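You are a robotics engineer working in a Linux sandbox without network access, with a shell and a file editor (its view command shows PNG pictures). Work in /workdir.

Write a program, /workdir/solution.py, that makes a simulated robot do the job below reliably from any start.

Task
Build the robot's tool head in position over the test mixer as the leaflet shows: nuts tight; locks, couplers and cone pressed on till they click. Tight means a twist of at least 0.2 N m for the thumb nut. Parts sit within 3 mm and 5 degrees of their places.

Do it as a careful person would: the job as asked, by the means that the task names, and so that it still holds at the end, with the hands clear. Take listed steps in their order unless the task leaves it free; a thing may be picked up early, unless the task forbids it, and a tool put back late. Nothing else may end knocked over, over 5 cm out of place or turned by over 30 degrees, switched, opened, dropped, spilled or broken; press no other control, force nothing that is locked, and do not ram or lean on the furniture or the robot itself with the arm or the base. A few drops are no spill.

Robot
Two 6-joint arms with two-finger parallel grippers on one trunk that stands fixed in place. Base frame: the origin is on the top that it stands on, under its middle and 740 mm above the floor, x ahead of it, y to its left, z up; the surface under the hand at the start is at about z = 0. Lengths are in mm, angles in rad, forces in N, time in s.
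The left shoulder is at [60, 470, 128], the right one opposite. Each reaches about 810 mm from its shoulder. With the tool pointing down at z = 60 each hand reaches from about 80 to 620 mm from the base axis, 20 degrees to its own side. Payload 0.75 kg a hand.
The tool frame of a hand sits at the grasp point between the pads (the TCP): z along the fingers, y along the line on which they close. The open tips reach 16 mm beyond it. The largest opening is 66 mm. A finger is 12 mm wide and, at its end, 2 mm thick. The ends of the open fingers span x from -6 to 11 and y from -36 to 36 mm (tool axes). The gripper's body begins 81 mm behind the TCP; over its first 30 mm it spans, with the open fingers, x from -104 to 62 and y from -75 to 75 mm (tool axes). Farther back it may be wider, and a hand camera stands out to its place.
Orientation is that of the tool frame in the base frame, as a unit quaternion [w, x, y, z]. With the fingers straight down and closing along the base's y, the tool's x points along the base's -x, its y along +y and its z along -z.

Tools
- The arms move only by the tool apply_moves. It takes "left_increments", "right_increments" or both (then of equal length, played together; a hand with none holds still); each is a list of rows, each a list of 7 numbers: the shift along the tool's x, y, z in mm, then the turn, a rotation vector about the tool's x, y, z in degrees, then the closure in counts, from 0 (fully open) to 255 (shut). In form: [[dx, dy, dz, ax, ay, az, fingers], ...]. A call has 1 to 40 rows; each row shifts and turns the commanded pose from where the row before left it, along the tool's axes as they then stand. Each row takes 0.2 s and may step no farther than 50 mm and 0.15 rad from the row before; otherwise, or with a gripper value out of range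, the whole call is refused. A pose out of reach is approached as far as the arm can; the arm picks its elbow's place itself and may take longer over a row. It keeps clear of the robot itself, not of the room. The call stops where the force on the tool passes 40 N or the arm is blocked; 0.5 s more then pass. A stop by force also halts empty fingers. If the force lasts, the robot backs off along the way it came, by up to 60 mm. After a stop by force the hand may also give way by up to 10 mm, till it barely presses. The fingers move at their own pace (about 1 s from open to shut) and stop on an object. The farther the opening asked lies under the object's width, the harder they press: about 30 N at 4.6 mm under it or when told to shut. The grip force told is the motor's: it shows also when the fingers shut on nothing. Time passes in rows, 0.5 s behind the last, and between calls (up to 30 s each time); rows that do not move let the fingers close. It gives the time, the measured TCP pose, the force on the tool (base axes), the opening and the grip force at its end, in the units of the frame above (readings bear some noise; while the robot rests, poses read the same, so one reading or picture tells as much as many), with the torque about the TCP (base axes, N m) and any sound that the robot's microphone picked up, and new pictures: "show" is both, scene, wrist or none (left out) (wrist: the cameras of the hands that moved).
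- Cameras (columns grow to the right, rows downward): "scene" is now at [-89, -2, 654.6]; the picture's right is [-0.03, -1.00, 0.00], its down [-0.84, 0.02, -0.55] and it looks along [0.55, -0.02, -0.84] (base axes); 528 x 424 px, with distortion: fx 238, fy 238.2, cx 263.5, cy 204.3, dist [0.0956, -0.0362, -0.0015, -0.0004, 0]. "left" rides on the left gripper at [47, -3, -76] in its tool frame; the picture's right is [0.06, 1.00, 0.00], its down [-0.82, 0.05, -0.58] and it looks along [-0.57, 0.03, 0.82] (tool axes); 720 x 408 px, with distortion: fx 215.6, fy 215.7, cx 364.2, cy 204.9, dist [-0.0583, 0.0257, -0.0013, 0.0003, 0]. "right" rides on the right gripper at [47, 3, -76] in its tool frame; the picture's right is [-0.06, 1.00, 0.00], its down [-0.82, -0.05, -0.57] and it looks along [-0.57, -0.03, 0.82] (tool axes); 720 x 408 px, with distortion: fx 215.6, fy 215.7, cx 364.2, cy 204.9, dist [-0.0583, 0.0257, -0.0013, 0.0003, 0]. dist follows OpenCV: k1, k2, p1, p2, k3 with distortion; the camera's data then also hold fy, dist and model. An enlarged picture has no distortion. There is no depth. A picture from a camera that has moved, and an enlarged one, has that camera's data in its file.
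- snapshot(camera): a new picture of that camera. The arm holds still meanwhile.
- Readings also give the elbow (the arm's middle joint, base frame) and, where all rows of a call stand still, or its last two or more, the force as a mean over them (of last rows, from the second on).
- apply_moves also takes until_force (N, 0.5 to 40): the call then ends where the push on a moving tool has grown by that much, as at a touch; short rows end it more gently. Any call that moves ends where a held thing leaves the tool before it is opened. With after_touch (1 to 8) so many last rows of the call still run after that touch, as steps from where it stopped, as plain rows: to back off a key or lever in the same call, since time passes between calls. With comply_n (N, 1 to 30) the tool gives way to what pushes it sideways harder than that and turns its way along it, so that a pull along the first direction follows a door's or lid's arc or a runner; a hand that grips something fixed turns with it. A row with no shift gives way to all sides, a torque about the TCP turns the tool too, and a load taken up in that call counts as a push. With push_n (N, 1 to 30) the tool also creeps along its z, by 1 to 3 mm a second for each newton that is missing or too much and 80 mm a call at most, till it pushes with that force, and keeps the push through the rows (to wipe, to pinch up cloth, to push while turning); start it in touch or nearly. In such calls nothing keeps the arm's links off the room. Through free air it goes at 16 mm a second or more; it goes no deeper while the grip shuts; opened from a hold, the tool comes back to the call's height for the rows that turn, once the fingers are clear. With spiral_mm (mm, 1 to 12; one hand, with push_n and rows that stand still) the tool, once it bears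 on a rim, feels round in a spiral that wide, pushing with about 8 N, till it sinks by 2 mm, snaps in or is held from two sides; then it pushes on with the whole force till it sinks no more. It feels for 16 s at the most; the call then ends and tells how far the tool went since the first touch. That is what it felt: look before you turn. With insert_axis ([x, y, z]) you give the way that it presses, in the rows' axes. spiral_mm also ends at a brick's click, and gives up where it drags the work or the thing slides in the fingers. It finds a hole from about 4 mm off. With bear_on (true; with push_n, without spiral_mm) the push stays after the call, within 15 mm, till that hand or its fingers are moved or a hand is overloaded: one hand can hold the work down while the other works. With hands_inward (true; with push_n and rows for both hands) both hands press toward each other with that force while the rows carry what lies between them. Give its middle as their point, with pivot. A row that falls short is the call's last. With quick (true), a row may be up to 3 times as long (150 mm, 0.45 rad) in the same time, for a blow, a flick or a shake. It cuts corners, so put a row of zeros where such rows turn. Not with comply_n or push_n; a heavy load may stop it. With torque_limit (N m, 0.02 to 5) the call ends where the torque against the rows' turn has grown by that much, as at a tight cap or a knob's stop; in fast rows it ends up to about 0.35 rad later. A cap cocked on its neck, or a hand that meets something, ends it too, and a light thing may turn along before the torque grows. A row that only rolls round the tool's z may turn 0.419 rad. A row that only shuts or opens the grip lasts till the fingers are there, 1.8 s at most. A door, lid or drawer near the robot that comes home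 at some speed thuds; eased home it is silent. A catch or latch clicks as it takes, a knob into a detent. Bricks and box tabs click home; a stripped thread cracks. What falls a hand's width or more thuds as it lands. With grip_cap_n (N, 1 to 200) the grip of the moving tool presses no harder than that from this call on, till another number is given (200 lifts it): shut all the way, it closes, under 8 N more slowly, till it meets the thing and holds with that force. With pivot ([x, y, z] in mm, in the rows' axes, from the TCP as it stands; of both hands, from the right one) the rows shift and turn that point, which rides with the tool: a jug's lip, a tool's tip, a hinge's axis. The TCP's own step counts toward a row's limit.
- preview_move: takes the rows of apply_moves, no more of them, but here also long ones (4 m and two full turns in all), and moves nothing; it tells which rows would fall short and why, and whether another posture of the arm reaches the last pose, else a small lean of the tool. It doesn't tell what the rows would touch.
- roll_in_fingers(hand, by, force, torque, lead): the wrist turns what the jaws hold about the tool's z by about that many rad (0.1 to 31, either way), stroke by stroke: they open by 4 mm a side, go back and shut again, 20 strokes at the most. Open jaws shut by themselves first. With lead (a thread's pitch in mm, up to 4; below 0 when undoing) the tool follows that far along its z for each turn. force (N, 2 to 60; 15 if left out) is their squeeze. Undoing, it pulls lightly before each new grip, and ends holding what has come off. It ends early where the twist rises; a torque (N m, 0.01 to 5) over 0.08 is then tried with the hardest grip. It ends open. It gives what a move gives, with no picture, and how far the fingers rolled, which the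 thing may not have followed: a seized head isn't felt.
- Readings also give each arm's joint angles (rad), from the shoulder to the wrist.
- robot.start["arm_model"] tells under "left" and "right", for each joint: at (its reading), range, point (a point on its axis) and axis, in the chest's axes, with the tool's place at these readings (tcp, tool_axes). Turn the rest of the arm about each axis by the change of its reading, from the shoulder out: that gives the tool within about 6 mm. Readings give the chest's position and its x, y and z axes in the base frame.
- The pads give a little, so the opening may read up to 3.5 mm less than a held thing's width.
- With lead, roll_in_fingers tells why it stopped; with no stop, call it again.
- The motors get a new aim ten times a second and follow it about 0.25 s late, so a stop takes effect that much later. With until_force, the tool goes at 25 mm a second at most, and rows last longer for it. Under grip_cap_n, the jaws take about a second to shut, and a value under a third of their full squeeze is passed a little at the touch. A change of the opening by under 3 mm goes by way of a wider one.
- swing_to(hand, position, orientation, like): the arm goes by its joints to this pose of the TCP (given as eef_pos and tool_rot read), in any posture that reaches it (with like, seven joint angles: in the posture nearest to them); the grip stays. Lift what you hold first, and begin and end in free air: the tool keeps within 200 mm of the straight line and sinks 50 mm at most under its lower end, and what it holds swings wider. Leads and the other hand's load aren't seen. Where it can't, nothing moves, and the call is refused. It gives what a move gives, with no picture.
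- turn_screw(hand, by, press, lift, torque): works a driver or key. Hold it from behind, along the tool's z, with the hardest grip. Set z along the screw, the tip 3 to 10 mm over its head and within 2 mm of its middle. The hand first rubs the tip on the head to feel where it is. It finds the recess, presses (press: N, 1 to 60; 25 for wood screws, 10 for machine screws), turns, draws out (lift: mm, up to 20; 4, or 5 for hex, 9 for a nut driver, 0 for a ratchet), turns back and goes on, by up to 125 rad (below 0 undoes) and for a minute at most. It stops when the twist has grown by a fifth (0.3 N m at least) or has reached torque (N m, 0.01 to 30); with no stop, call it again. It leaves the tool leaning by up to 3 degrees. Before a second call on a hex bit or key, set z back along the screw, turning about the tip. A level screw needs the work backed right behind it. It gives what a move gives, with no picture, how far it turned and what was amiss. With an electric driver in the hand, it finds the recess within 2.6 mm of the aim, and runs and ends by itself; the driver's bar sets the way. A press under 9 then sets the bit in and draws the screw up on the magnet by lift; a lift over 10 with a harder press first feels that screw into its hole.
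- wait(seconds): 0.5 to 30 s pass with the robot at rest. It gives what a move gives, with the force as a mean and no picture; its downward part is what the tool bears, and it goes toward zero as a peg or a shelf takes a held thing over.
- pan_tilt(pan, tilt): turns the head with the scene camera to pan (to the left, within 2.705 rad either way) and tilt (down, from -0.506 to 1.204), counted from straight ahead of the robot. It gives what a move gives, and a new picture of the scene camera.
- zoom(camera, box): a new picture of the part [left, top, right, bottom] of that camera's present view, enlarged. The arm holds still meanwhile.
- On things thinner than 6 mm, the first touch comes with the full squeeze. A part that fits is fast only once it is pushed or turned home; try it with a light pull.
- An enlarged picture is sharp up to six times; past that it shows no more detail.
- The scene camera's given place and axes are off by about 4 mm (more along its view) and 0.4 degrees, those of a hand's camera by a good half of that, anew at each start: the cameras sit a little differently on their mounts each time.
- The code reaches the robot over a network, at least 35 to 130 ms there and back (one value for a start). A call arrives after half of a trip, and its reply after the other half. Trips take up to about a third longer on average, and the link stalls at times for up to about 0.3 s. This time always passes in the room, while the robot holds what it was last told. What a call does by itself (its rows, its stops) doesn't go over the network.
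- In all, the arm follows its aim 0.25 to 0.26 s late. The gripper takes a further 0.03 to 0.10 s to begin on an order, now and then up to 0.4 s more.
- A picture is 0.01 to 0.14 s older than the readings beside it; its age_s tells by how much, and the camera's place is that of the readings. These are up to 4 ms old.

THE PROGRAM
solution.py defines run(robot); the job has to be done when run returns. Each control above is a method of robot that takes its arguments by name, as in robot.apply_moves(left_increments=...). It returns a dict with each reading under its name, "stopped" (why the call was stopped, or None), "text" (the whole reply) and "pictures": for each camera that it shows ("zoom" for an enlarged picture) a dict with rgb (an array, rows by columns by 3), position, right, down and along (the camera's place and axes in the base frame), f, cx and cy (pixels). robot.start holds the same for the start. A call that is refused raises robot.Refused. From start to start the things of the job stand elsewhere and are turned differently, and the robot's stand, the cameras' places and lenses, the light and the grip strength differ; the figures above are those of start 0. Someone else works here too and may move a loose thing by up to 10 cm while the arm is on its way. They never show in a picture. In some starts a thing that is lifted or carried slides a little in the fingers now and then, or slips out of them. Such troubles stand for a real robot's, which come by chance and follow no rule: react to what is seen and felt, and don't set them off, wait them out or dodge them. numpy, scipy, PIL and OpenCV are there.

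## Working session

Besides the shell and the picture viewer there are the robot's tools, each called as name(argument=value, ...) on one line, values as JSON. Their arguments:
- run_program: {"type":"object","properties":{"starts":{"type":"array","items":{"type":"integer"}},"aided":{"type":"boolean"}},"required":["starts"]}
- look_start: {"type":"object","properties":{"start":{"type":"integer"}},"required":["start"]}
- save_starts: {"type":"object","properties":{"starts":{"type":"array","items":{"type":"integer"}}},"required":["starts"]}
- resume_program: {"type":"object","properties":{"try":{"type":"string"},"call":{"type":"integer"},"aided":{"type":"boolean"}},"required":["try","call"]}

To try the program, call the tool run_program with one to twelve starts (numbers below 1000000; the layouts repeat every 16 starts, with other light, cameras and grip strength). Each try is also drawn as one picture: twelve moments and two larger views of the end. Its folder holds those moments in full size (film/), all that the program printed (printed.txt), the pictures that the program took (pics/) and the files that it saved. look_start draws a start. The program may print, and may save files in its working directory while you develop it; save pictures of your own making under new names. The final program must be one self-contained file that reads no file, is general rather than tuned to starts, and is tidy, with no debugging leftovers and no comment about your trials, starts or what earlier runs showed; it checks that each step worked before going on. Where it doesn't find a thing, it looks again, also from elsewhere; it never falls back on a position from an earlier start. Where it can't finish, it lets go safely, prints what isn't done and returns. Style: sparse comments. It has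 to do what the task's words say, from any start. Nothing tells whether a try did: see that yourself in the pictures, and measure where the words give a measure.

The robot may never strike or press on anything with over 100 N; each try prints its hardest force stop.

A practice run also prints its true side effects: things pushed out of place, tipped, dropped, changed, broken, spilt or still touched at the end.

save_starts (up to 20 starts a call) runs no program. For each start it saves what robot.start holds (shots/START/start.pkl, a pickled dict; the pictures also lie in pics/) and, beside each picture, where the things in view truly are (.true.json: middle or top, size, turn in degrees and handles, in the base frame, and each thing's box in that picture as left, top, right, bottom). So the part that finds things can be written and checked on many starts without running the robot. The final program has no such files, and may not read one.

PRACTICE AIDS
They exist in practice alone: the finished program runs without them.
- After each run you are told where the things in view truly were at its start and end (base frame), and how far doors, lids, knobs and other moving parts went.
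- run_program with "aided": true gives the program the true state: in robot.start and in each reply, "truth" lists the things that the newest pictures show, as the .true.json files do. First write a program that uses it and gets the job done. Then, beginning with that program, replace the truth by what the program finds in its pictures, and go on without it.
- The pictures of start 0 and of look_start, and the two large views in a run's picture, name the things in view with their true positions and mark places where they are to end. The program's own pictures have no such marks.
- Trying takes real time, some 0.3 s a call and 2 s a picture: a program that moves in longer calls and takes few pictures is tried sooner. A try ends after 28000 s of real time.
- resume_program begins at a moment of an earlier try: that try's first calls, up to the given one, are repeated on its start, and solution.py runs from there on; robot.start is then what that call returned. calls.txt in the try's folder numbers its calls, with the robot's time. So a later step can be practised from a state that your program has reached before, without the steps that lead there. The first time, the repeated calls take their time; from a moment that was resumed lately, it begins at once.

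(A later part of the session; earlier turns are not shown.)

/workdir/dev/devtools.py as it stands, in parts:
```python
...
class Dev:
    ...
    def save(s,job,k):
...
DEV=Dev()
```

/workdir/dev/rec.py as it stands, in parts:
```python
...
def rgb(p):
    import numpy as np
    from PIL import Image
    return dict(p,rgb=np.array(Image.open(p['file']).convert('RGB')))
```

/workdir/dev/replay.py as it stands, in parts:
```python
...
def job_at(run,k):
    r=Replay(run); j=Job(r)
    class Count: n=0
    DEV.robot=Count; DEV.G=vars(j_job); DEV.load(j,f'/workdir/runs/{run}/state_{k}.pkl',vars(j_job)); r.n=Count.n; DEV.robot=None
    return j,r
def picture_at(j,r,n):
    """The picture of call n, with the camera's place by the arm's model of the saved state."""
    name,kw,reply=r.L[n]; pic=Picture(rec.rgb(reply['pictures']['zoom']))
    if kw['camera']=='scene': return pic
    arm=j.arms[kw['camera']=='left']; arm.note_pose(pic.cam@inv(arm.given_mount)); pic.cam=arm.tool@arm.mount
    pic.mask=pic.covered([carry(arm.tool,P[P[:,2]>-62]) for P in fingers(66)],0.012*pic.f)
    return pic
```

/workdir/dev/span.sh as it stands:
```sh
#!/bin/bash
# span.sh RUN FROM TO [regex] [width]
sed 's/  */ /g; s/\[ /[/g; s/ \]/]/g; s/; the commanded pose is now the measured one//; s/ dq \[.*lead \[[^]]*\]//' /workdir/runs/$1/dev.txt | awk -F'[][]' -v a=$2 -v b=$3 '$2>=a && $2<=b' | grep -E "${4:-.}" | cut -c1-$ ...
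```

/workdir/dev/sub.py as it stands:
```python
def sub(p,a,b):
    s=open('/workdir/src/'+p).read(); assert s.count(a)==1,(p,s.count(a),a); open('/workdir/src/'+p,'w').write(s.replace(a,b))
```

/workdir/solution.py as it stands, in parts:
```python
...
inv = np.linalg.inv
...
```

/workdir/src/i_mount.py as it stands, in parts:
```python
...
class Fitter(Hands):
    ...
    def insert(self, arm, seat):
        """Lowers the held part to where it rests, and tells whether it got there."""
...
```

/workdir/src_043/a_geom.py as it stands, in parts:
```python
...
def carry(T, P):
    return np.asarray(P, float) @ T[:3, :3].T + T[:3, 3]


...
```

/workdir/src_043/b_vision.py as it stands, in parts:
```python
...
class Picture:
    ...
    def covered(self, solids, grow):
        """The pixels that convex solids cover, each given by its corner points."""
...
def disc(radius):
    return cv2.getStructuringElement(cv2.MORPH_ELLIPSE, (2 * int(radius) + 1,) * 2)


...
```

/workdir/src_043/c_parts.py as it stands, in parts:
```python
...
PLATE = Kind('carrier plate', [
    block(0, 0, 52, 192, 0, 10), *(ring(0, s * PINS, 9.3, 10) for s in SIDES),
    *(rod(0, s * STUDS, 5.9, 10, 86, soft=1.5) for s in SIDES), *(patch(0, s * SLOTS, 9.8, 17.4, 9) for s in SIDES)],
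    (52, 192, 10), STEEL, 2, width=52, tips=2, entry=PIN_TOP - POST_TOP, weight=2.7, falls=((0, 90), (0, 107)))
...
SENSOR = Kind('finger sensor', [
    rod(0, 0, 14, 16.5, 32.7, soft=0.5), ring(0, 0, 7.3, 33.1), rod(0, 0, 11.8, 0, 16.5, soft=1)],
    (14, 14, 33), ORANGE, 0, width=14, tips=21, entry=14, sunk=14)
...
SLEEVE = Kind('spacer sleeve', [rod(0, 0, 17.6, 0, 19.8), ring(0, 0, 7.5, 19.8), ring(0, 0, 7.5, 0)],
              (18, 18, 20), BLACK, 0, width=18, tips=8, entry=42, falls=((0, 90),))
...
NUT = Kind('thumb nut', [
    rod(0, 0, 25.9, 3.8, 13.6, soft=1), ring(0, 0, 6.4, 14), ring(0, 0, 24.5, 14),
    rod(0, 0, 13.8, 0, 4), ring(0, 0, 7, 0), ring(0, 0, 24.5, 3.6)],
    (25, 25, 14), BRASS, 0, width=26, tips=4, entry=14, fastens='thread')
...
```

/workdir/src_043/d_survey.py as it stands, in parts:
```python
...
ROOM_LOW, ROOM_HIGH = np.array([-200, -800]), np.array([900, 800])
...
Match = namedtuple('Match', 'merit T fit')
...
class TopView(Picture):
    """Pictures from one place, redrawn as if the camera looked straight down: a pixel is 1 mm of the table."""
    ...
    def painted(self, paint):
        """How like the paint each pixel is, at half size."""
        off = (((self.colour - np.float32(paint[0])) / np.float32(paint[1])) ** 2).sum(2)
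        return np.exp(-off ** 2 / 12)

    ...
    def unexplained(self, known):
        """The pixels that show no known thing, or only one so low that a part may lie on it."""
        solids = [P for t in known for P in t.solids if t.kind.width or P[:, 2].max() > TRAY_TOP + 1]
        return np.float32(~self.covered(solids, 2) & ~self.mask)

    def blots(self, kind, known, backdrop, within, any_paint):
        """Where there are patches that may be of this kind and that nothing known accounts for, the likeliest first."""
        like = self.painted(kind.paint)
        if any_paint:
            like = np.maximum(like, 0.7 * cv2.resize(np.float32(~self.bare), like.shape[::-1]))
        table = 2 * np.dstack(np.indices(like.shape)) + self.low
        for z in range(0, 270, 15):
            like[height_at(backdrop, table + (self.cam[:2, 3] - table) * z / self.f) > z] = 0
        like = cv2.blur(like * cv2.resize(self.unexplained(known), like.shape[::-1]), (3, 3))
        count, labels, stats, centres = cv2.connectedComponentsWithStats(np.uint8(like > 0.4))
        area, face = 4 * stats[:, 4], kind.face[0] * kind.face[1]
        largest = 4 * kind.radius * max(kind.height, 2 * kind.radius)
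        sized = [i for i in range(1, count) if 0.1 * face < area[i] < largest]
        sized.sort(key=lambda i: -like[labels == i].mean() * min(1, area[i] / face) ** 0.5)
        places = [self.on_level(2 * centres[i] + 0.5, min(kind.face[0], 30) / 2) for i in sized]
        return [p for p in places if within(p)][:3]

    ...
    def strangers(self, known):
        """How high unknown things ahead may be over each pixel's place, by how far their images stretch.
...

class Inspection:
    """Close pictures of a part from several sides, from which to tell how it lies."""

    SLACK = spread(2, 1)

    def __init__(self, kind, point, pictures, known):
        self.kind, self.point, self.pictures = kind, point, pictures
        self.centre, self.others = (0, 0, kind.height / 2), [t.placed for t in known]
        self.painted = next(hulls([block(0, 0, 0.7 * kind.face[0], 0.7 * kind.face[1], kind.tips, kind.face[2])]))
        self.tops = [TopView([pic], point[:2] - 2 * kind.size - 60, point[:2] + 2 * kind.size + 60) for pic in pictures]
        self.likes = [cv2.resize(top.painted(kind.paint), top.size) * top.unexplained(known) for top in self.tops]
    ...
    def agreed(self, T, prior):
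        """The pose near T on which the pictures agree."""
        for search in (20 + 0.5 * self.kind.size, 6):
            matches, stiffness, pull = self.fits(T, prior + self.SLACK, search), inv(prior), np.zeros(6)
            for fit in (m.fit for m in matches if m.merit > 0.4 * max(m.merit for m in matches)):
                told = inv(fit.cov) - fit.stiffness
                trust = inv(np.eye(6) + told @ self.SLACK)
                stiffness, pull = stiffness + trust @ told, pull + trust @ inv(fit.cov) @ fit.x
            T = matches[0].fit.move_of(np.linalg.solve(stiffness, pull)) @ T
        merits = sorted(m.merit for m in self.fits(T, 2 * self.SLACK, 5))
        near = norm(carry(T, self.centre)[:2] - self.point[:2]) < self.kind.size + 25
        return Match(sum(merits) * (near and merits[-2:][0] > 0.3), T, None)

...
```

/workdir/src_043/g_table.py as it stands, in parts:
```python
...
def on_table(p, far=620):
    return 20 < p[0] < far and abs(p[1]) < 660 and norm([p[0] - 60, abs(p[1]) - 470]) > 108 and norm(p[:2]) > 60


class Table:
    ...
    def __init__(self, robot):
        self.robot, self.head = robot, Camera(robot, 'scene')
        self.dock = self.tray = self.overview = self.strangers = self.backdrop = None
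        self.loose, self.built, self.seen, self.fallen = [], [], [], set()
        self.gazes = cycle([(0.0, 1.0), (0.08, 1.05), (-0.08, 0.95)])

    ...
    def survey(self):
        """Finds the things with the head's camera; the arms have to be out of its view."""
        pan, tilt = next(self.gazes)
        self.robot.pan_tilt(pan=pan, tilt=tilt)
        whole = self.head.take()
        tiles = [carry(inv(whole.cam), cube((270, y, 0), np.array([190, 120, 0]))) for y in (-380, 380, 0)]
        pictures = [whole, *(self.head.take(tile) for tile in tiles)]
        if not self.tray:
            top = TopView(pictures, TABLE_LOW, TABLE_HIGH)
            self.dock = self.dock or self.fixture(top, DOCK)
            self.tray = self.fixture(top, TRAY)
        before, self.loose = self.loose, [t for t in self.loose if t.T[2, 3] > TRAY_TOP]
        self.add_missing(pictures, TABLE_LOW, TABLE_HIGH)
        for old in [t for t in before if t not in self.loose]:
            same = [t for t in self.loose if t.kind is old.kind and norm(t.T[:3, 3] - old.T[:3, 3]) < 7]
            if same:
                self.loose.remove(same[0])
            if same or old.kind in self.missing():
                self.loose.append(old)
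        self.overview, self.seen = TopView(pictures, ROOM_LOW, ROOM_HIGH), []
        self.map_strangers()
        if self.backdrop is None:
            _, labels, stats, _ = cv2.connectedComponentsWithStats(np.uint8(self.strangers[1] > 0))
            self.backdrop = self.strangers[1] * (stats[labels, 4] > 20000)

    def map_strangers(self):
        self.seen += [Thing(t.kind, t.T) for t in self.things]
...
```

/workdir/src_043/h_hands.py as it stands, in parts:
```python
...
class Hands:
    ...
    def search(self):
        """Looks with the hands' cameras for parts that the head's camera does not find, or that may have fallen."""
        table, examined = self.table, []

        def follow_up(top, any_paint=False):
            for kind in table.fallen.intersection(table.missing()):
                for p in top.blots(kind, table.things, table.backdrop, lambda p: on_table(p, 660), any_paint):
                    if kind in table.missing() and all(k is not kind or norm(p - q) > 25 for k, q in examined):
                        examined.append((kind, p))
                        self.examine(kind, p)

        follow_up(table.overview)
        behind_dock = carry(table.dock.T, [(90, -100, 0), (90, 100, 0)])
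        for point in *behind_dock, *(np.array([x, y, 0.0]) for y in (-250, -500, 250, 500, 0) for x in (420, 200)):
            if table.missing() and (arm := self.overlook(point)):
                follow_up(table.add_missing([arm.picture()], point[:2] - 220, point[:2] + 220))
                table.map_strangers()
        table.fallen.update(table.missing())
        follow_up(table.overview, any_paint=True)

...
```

View /workdir/runs/045_start55/film.png

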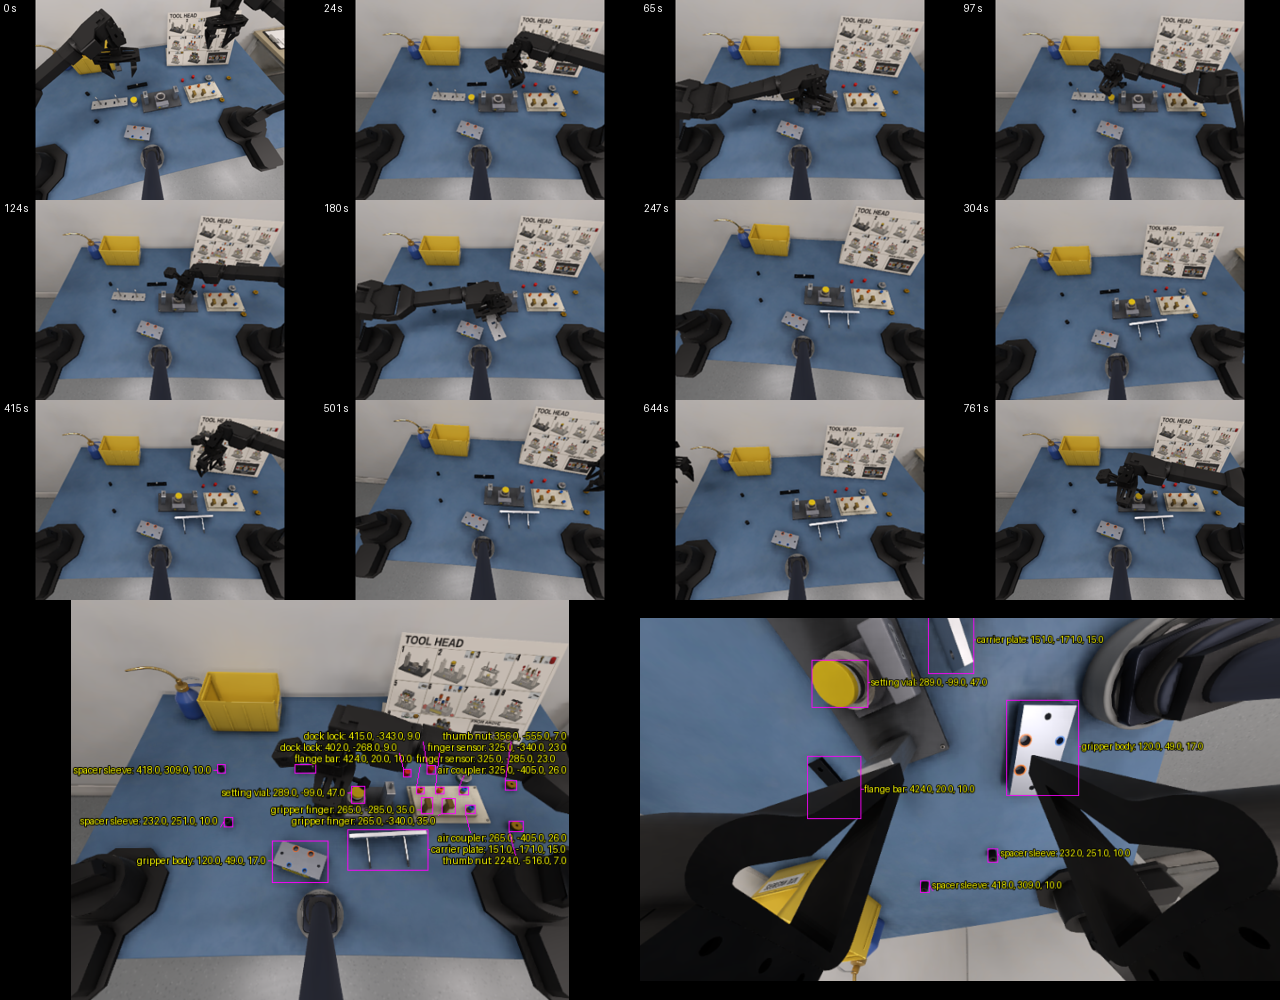

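```bash
cd /workdir && dev/span.sh 045_start55 85 800 "plate|REPLY" 150 | grep -v "fit#" | head -30; cat dev/lie2.py | head -40; sed -n 1,30p dev/replay.py; ls runs/045_start55
```

```text
[88] plan carrier plate picks [0.2 3.9] puts [0.1 inf]
[88] ## carry carrier plate right 0.30 [110.2 -100.2 0.] [286.2 -101.8 94.] lean 0.00
[97] ## gripped carrier plate 51.80
[102] REPLY heard: thud / stopped in row 6 (right hand): the held thing left the tool
[102] ## TROUBLE the carrier plate slipped from the fingers
[117] lie carrier plate 0 0.00 0.00 True
[117] lie carrier plate 90 0.00 0.86 True
[117] lie carrier plate 107 0.00 0.00 True
[117] ## examined carrier plate [222.2 648.4 15.] 90.00 [199.6 602.5 26.] [-0. -1. -0.]
[120] ## TROUBLE the carrier plate is not where it was
[134] lie carrier plate 0 0.00 0.00 True
[134] lie carrier plate 90 0.00 0.00 True
[134] lie carrier plate 107 0.00 0.00 True
[134] ## examined carrier plate [362.7 623. 15.]
[142] lie carrier plate 0 0.00 0.00 False
[142] lie carrier plate 0 6.00 2.06 True
[142] lie carrier plate 0 20.00 0.00 True
[142] lie carrier plate 90 0.00 0.00 False
[142] lie carrier plate 90 6.00 0.00 True
[142] lie carrier plate 90 20.00 0.00 True
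[142] lie carrier plate 107 0.00 0.00 False
[142] lie carrier plate 107 6.00 0.00 True
[142] lie carrier plate 107 20.00 0.00 True
[142] ## examined carrier plate [281.6 -361.6 15.] 0.00 [255.8 -360.9 6.] [-0. 0. 1.]
[142] plan carrier plate picks [inf inf] puts [0.6 inf]
[152] REPLY heard: thud / stopped in row 10 (right hand): the held thing left the tool
[191] plan carrier plate picks [inf inf] puts [0.6 inf]
[191] ## TROUBLE no hand gets at the carrier plate
[227] plan carrier plate picks [inf inf] puts [0.6 inf]
[227] ## TROUBLE no hand gets at the carrier plate
"""lie2.py RUN:call ... : repeats 'examined' lines of runs offline"""
from replay import *
import glob
KINDS={k.name:k for k in WANTED}
ims=[];lab=[]
def crop(pic,p,half,px):
    uv=pic.project(p); h=half*pic.scale(p); M=np.array([[px/2/h,0,px/2-uv[0]*px/2/h],[0,px/2/h,px/2-uv[1]*px/2/h]])
    return cv2.warpAffine(pic.rgb,M,(px,px))
verbose='-v' in sys.argv
for a in sys.argv[1:]:
    if a=='-v': continue
    run,call=a.split(':'); call=int(call); lines=open(f'/workdir/runs/{run}/dev.txt').read().split('\n')
    i=next(i for i,l in enumerate(lines) if l.startswith(f'[{call}] ## examined'))
    k=int([l for l in lines[:i] if '## STATE' in l][-1].split()[3]); j,r=job_at(run,k)
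    kind=next(v for n,v in KINDS.items() if n in lines[i]); pt=np.array(re.findall(r'\[([^\]]*)\]',lines[i])[1].split(),float)
    truth=[l.split('truth')[1] for l in lines[i+1:i+3] if 'truth' in l]
    ns=[n for n in range(call-7,call+1) if r.L[n][0]=='zoom' and r.L[n][1]['camera']!='scene'][-3:]
    V=[picture_at(j,r,n) for n in ns]; t=j.table
    t.loose=[x for x in t.loose if x.kind is not kind or kind.sunk and norm(x.middle[:2]-pt[:2])>28]
    DEV.log=(lambda *a: print(*[f'{x:.2f}' if isinstance(x,float) else x for x in a],end=' |')) if verbose else lambda *a: None
    t0=time.process_time(); others=t.around(pt); T=Inspection(kind,pt,V,others).lie()
    print('\n' if verbose else '',a,kind.name,None if T is None else (round(tilt_of(T)),carry(T,(0,0,kind.height/2))),'truth',truth,round(time.process_time()-t0),'s',flush=True)
    for v in V:
        if T is not None: v.rgb=draw.overlay(v,[([(kind.shape,T)],[o.placed for o in others])],1)
        ims.append(crop(v,pt,kind.size*1.3+18,190)); lab.append(str(call))
draw.sheet(ims,'/workdir/m.png',6,lab)
"""Replays a run's replies from a saved state on; snapshots in the log are skipped."""
import os; os.environ['OMP_NUM_THREADS']=os.environ['OPENBLAS_NUM_THREADS']='1'
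import sys,pickle,time; sys.path[:0]=['/workdir/dev','/workdir/src']
import rec,draw,j_job
from j_job import *
np.set_printoptions(precision=1,suppress=True,linewidth=200)
class End(Exception): pass
class Replay:
    Refused=type('Refused',(Exception,),{})
    def __init__(s,run):
        s.L=rec.load('/workdir/runs/'+run); s.n=0; s.until=1e9
        s.start=dict(s.L[0][2],pictures={c:rec.rgb(p) for c,p in s.L[0][2]['pictures'].items()})
    def __getattr__(s,name):
        def call(**kw):
            s.n+=1
            while s.L[s.n][0]=='snapshot' and name!='snapshot': s.n+=1
            if s.n>s.until or s.L[s.n][0]!=name: raise End(f'{s.n} {name} vs {s.L[s.n][0]}')
            r=s.L[s.n][2]
            return dict(r,pictures={c:rec.rgb(p) if c=='zoom' else p for c,p in r['pictures'].items()})
        return call
def job_at(run,k):
    r=Replay(run); j=Job(r)
    class Count: n=0
    DEV.robot=Count; DEV.G=vars(j_job); DEV.load(j,f'/workdir/runs/{run}/state_{k}.pkl',vars(j_job)); r.n=Count.n; DEV.robot=None
    return j,r
def picture_at(j,r,n):
    """The picture of call n, with the camera's place by the arm's model of the saved state."""
    name,kw,reply=r.L[n]; pic=Picture(rec.rgb(reply['pictures']['zoom']))
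    if kw['camera']=='scene': return pic
    arm=j.arms[kw['camera']=='left']; arm.note_pose(pic.cam@inv(arm.given_mount)); pic.cam=arm.tool@arm.mount
calls.txt
dev.txt
film
film.png
fits
log.pkl
pics
printed.txt
solution.py
state_0.pkl
state_1.pkl
```

```bash
cd /workdir && grep "STATE" runs/045_start55/dev.txt; cat > dev/blot55.py <<'E'
from replay import *
j,r=job_at('045_start55',1); t=j.table
DEV.log=lambda *a: None
ns=[n for n in range(100,300) if r.L[n][0]=='pan_tilt']; print(ns)
ims=[]
for n in ns[:2]:
    pics=[picture_at(j,r,n+k) for k in (1,2,3,4)]
    top=TopView(pics,ROOM_LOW,ROOM_HIGH)
    known=[x for x in t.things if x.kind is not PLATE]
    for ap in (False,True): print(ap,top.blots(PLATE,known,t.backdrop,lambda p:on_table(p,660),ap))
    if not ims:
        like=cv2.resize(top.painted(PLATE.paint),top.size)*top.unexplained(known)
        a=top.rgb[200:900][::-1,::-1]; b=np.dstack([np.uint8(255*like),np.uint8(120*(~top.bare)*top.unexplained(known)),np.uint8(200*(t.backdrop>0))])[200:900][::-1,::-1]
        ims=[cv2.resize(x,None,fx=.6,fy=.6) for x in (a,b)]
cv2.imwrite('/workdir/m.png',np.vstack(ims)[...,::-1])
E
cd dev && python3 blot55.py
```

```text
[38] ## STATE 0 call 38
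[68] ## STATE 1 call 68
[106, 123, 156, 194, 230, 266]
False [array([222.2, 648.4,  15. ]), array([ 282.6, -362.5,   15. ]), array([ 185.4, -204.9,   15. ])]
True [array([ 282.4, -362.3,   15. ]), array([276.7, -96.2,  15. ]), array([ 180.4, -179.7,   15. ])]
False [array([362.7, 623. ,  15. ]), array([ 281.6, -361.6,   15. ]), array([272.1, 602.5,  15. ])]
True [array([336.7, 616.8,  15. ]), array([ 281.9, -360. ,   15. ]), array([275.4, -93.2,  15. ])]
```

View /workdir/m.png

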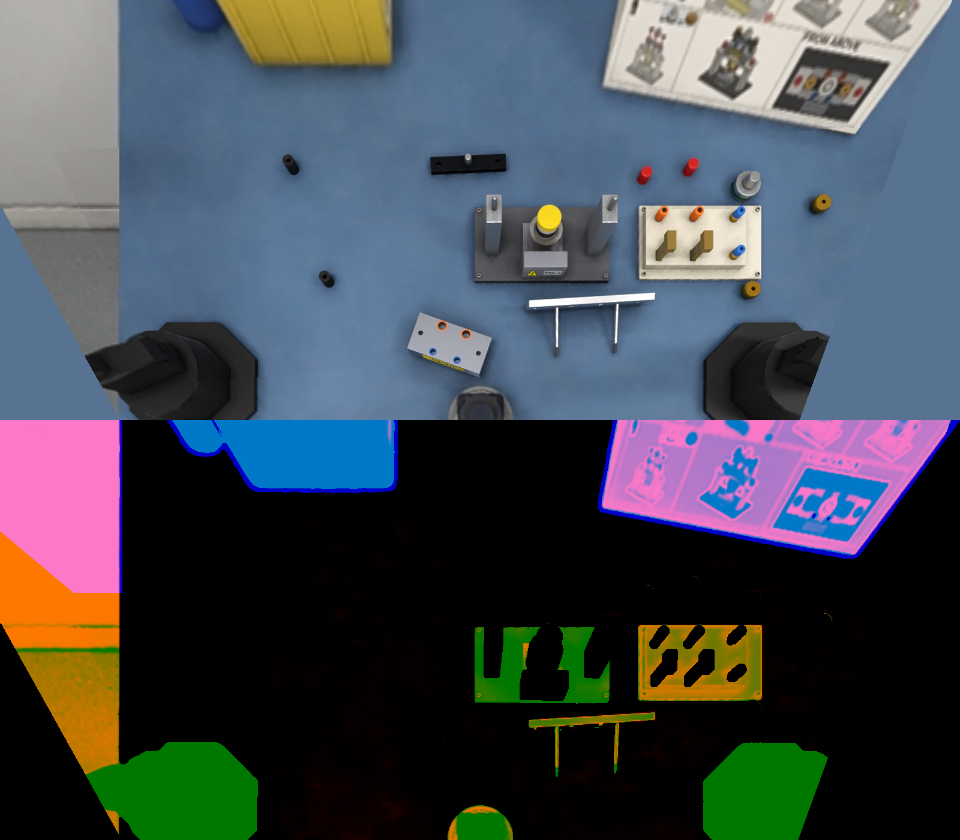

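```bash
cd /workdir && python3 - <<'E'
import sys; sys.path.insert(0,'dev')
from sub import sub
sub('d_survey.py', "def blots(self, kind, known, backdrop, within, any_paint):", "def blots(self, kind, known, backdrop, within, any_paint, area):")
sub('d_survey.py', "cv2.resize(self.unexplained(known), like.shape[::-1]), (3, 3))", "cv2.resize(area * self.unexplained(known), like.shape[::-1]), (3, 3))")
sub('d_survey.py', "area, face = 4 * stats[:, 4], kind.face[0] * kind.face[1]", "size, face = 4 * stats[:, 4], kind.face[0] * kind.face[1]")
sub('d_survey.py', "if 0.1 * face < area[i] < largest]", "if 0.1 * face < size[i] < largest]")
sub('d_survey.py', "min(1, area[i] / face)", "min(1, size[i] / face)")
sub('d_survey.py', """

class Inspection:""", """

def buried(p, others):
    return any(kind == 'block' and (abs(carry(inv(T), p) - c) < h).all()
               for shape, T in others for kind, c, h, _ in shape)


class Inspection:""")
sub('d_survey.py', """        return Match(sum(merits) * (near and merits[-2:][0] > 0.3), T, None)""",
"""        free = not buried(carry(T, self.painted.mean(0)), self.others)
        return Match(sum(merits) * (near and free and merits[-2:][0] > 0.3), T, None)""")
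sub('g_table.py', "self.dock = self.tray = self.overview = self.strangers = self.backdrop = None", "self.dock = self.tray = self.overview = self.strangers = self.backdrop = self.mat = None")
sub('g_table.py', """            self.backdrop = self.strangers[1] * (stats[labels, 4] > 20000)
""", """            self.backdrop = self.strangers[1] * (stats[labels, 4] > 20000)
            self.mat = self.overview.open_mat(self.loose, (self.dock, self.tray))
""")
sub('d_survey.py', """    def blots(self""", """    def open_mat(self, loose, fixed):
        \"\"\"The pixels that would show the bare mat if the loose things were gone.\"\"\"
        gone, staying = (self.covered([P for t in things for P in t.solids], 5) for things in (loose, fixed))
        return cv2.erode(np.uint8((self.bare | gone) & ~staying & ~self.mask), disc(3))

    def blots(self""")
sub('h_hands.py', "def follow_up(top, any_paint=False):", "def follow_up(top, any_paint=False, area=1):")
sub('h_hands.py', "lambda p: on_table(p, 660), any_paint):", "lambda p: on_table(p, 660), any_paint, area):")
sub('h_hands.py', """        follow_up(table.overview)
""", """        follow_up(table.overview, any_paint=True, area=table.mat)
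        follow_up(table.overview)
""")
E
cat > dev/blot55.py <<'E'
from replay import *
j,r=job_at('045_start55',0); t=j.table
DEV.log=lambda *a: None
first=TopView([picture_at(j,r,k) for k in (4,5,6,7)],ROOM_LOW,ROOM_HIGH); mat=first.open_mat(t.loose,(t.dock,t.tray)); np.save('/workdir/dev/mat55.npy',mat)
j,r=job_at('045_start55',1); t=j.table
for n in [106, 123, 156, 194]:
    top=TopView([picture_at(j,r,n+k) for k in (1,2,3,4)],ROOM_LOW,ROOM_HIGH)
    known=[x for x in t.things if x.kind is not PLATE]
    for kind in PLATE,NUT,SLEEVE,SENSOR: print(n,kind.name,top.blots(kind,known,t.backdrop,lambda p:on_table(p,660),True,mat))
    top.blots(kind,known,t.backdrop,lambda p:on_table(p,660),False,1)
E
cd dev && python3 blot55.py; python3 lie2.py 045_start55:142 2>&1 | tail -2; grep -n -A22 "def load" devtools.py; sed -n 168,182p ../src/j_job.py
```

```text
106 carrier plate [array([ 180.4, -179.7,   15. ])]
106 thumb nut []
106 spacer sleeve []
106 finger sensor []
123 carrier plate [array([ 179.6, -179.2,   15. ])]
123 thumb nut []
123 spacer sleeve []
123 finger sensor []
156 carrier plate [array([ 179.9, -178.5,   15. ])]
156 thumb nut [array([ 218.2, -518.6,   12.5])]
156 spacer sleeve []
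156 finger sensor [array([ 220.8, -522.9,    7. ])]
194 carrier plate [array([ 180.6, -180.3,   15. ])]
194 thumb nut [array([ 218.9, -518.9,   12.5])]
194 spacer sleeve []
194 finger sensor [array([ 221.7, -523.3,    7. ])]
 045_start55:142 carrier plate (103, array([ 278.5, -355.7,   15.7])) truth [] 41 s
52:    def load(s,job,path,G):
53-        import pickle
54-        kinds={v.name:v for v in G.values() if type(v).__name__=='Kind'}; made={}
55-        class U(pickle.Unpickler):
56-            def persistent_load(self,p):
57-                if p[0]=='K': return kinds[p[1]]
58-                if p[0]=='G': return G['Grip'](*p[1])
59-                if p[0]=='V':
60-                    import zlib
61-                    v=G['TopView'].__new__(G['TopView']); v.__dict__.update(pickle.loads(zlib.decompress(p[1]))); v.colour=v.colour.astype(np.float32); return v
62-                if p[1] not in made: made[p[1]]=t=G['Thing'](kinds[p[2]],np.eye(4)); t.fast=True; t.__dict__.update(p[3])
63-                return made[p[1]]
64-        d=U(open(path,'rb')).load()
65-        job.table.__dict__.update(d['table']); job.table.strangers=np.split(np.float32(cv2.imdecode(d['strangers'],-1)),4)
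66-        u=job.table.strangers[1]; _,lab,st,_=cv2.connectedComponentsWithStats(np.uint8(u>0)); job.table.backdrop=u*(st[lab,4]>20000)
67-        for arm,a in zip(job.arms,d['arms']): arm.__dict__.update(a); arm.calibrated=True
68-        job.pops=job.heard('pop')
69-        if s.robot: s.robot.n=d['call']
70-        return d['k']
71-    def start(s,robot,G):
72-        import rec,pickle
73-        s.G=G
74-        s.resume=G.get('RESUME'); s.stop=G.get('STOP',99)
                    raise
                print(f'Trying again because {trouble}.')

    def build(self):
        first = DEV.load(self, DEV.resume, globals()) if DEV.resume else None  #dev
        if first is not None: self.prepare = lambda: None  #dev
        self.persist(self.prepare)
        for step in STEPS:
            if STEPS.index(step) < (first or 0): continue  #dev
            DEV.save(self, STEPS.index(step))  #dev
            if STEPS.index(step) >= DEV.stop: break  #dev
            self.persist(self.do_step, *step)

    def unload(self, arm):
        """Lowers what the hand holds onto whatever is under it, and lets go."""
```

```bash
cd /workdir && diff -r src_043 src; wc -l src/*.py
```

```text
diff -r src_043/d_survey.py src/d_survey.py
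69c69,74
<     def blots(self, kind, known, backdrop, within, any_paint):
---
>     def open_mat(self, loose, fixed):
>         """The pixels that would show the bare mat if the loose things were gone."""
>         gone, staying = (self.covered([P for t in things for P in t.solids], 5) for things in (loose, fixed))
>         return cv2.erode(np.uint8((self.bare | gone) & ~staying & ~self.mask), disc(3))
> 
>     def blots(self, kind, known, backdrop, within, any_paint, area):
77c82
<         like = cv2.blur(like * cv2.resize(self.unexplained(known), like.shape[::-1]), (3, 3))
---
>         like = cv2.blur(like * cv2.resize(area * self.unexplained(known), like.shape[::-1]), (3, 3))
79c84
<         area, face = 4 * stats[:, 4], kind.face[0] * kind.face[1]
---
>         size, face = 4 * stats[:, 4], kind.face[0] * kind.face[1]
81,82c86,87
<         sized = [i for i in range(1, count) if 0.1 * face < area[i] < largest]
<         sized.sort(key=lambda i: -like[labels == i].mean() * min(1, area[i] / face) ** 0.5)
---
>         sized = [i for i in range(1, count) if 0.1 * face < size[i] < largest]
>         sized.sort(key=lambda i: -like[labels == i].mean() * min(1, size[i] / face) ** 0.5)
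139a145,149
> def buried(p, others):
>     return any(kind == 'block' and (abs(carry(inv(T), p) - c) < h).all()
>                for shape, T in others for kind, c, h, _ in shape)
> 
> 
173c183,184
<         return Match(sum(merits) * (near and merits[-2:][0] > 0.3), T, None)
---
>         free = not buried(carry(T, self.painted.mean(0)), self.others)
>         return Match(sum(merits) * (near and free and merits[-2:][0] > 0.3), T, None)
diff -r src_043/g_table.py src/g_table.py
20c20
<         self.dock = self.tray = self.overview = self.strangers = self.backdrop = None
---
>         self.dock = self.tray = self.overview = self.strangers = self.backdrop = self.mat = None
90a91
>             self.mat = self.overview.open_mat(self.loose, (self.dock, self.tray))
diff -r src_043/h_hands.py src/h_hands.py
85c85
<         def follow_up(top, any_paint=False):
---
>         def follow_up(top, any_paint=False, area=1):
87c87
<                 for p in top.blots(kind, table.things, table.backdrop, lambda p: on_table(p, 660), any_paint):
---
>                 for p in top.blots(kind, table.things, table.backdrop, lambda p: on_table(p, 660), any_paint, area):
91a92
>         follow_up(table.overview, any_paint=True, area=table.mat)
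diff -r src_043/i_mount.py src/i_mount.py
6a7
> NUDGES = (0, 0), (0, 0), (0, 0.7), (0, -0.7), (0.8, 0), (-0.8, 0), (0, 1.3), (0, -1.3)
24c25,26
<         for _ in range(5):
---
>         feet = pair(0, 0.4 * kind.face[1] if kind.radius > 40 else 0, 0)
>         for nudge in NUDGES:
26c28,30
<             if self.insert(arm, seat):
---
>             aim = seat @ pose((*nudge, 0))
>             arm.settle(raised(aim, kind.entry + 4) @ inv(arm.held), carry(arm.held, feet), 0.6)
>             if (kind is not FINGER or self.dip(arm, aim)) and self.insert(arm, aim):
64,65c68,75
<         feet = pair(0, 0.4 * kind.face[1] if kind.radius > 40 else 0, 0)
<         arm.settle(raised(seat, kind.entry + 4) @ inv(arm.held), carry(arm.held, feet), 0.6)
---
> 
>     def dip(self, arm, seat):
>         """Tells whether a slender part goes in freely; pushed against a rim, it would swivel in the fingers."""
>         entry = arm.load.kind.entry
>         arm.go(raised(seat, entry - 6) @ inv(arm.held), step=3, touching=True)
>         self.close_look(arm)
>         DEV.say('dipped', arm.part[:3, 3] - seat[:3, 3], float(tilt_of(arm.part)), arm.force)  #dev
>         return height(arm, seat) < entry - 2.5
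218c228
<             going &= abs(arm.opening - NUT.width) < 3 and norm(carry(arm.tool, pivot) - held) < 4
---
>             going &= abs(arm.opening - NUT.width) < 3 and norm((carry(arm.tool, pivot) - held)[:2]) < 7
diff -r src_043/j_job.py src/j_job.py
180a181,186
>     def unload(self, arm):
>         """Lowers what the hand holds onto whatever is under it, and lets go."""
>         if arm.load:
>             self.lower(arm, raised(arm.part, -carry(arm.part, arm.load.kind.corners)[:, 2].min()), -2)
>             self.let_go(arm)
> 
182c188
<         for arm in self.arms * 2:
---
>         for action, arm in product((self.clear_hand, self.clear_hand, self.unload, self.clear_hand), self.arms):
184c190
<                 self.clear_hand(arm)
---
>                 action(arm)
   184 src/a_geom.py
   214 src/b_vision.py
   118 src/c_parts.py
   208 src/d_survey.py
   364 src/e_arm.py
   225 src/f_plan.py
   203 src/g_table.py
   203 src/h_hands.py
   234 src/i_mount.py
   205 src/j_job.py
  2158 total
```

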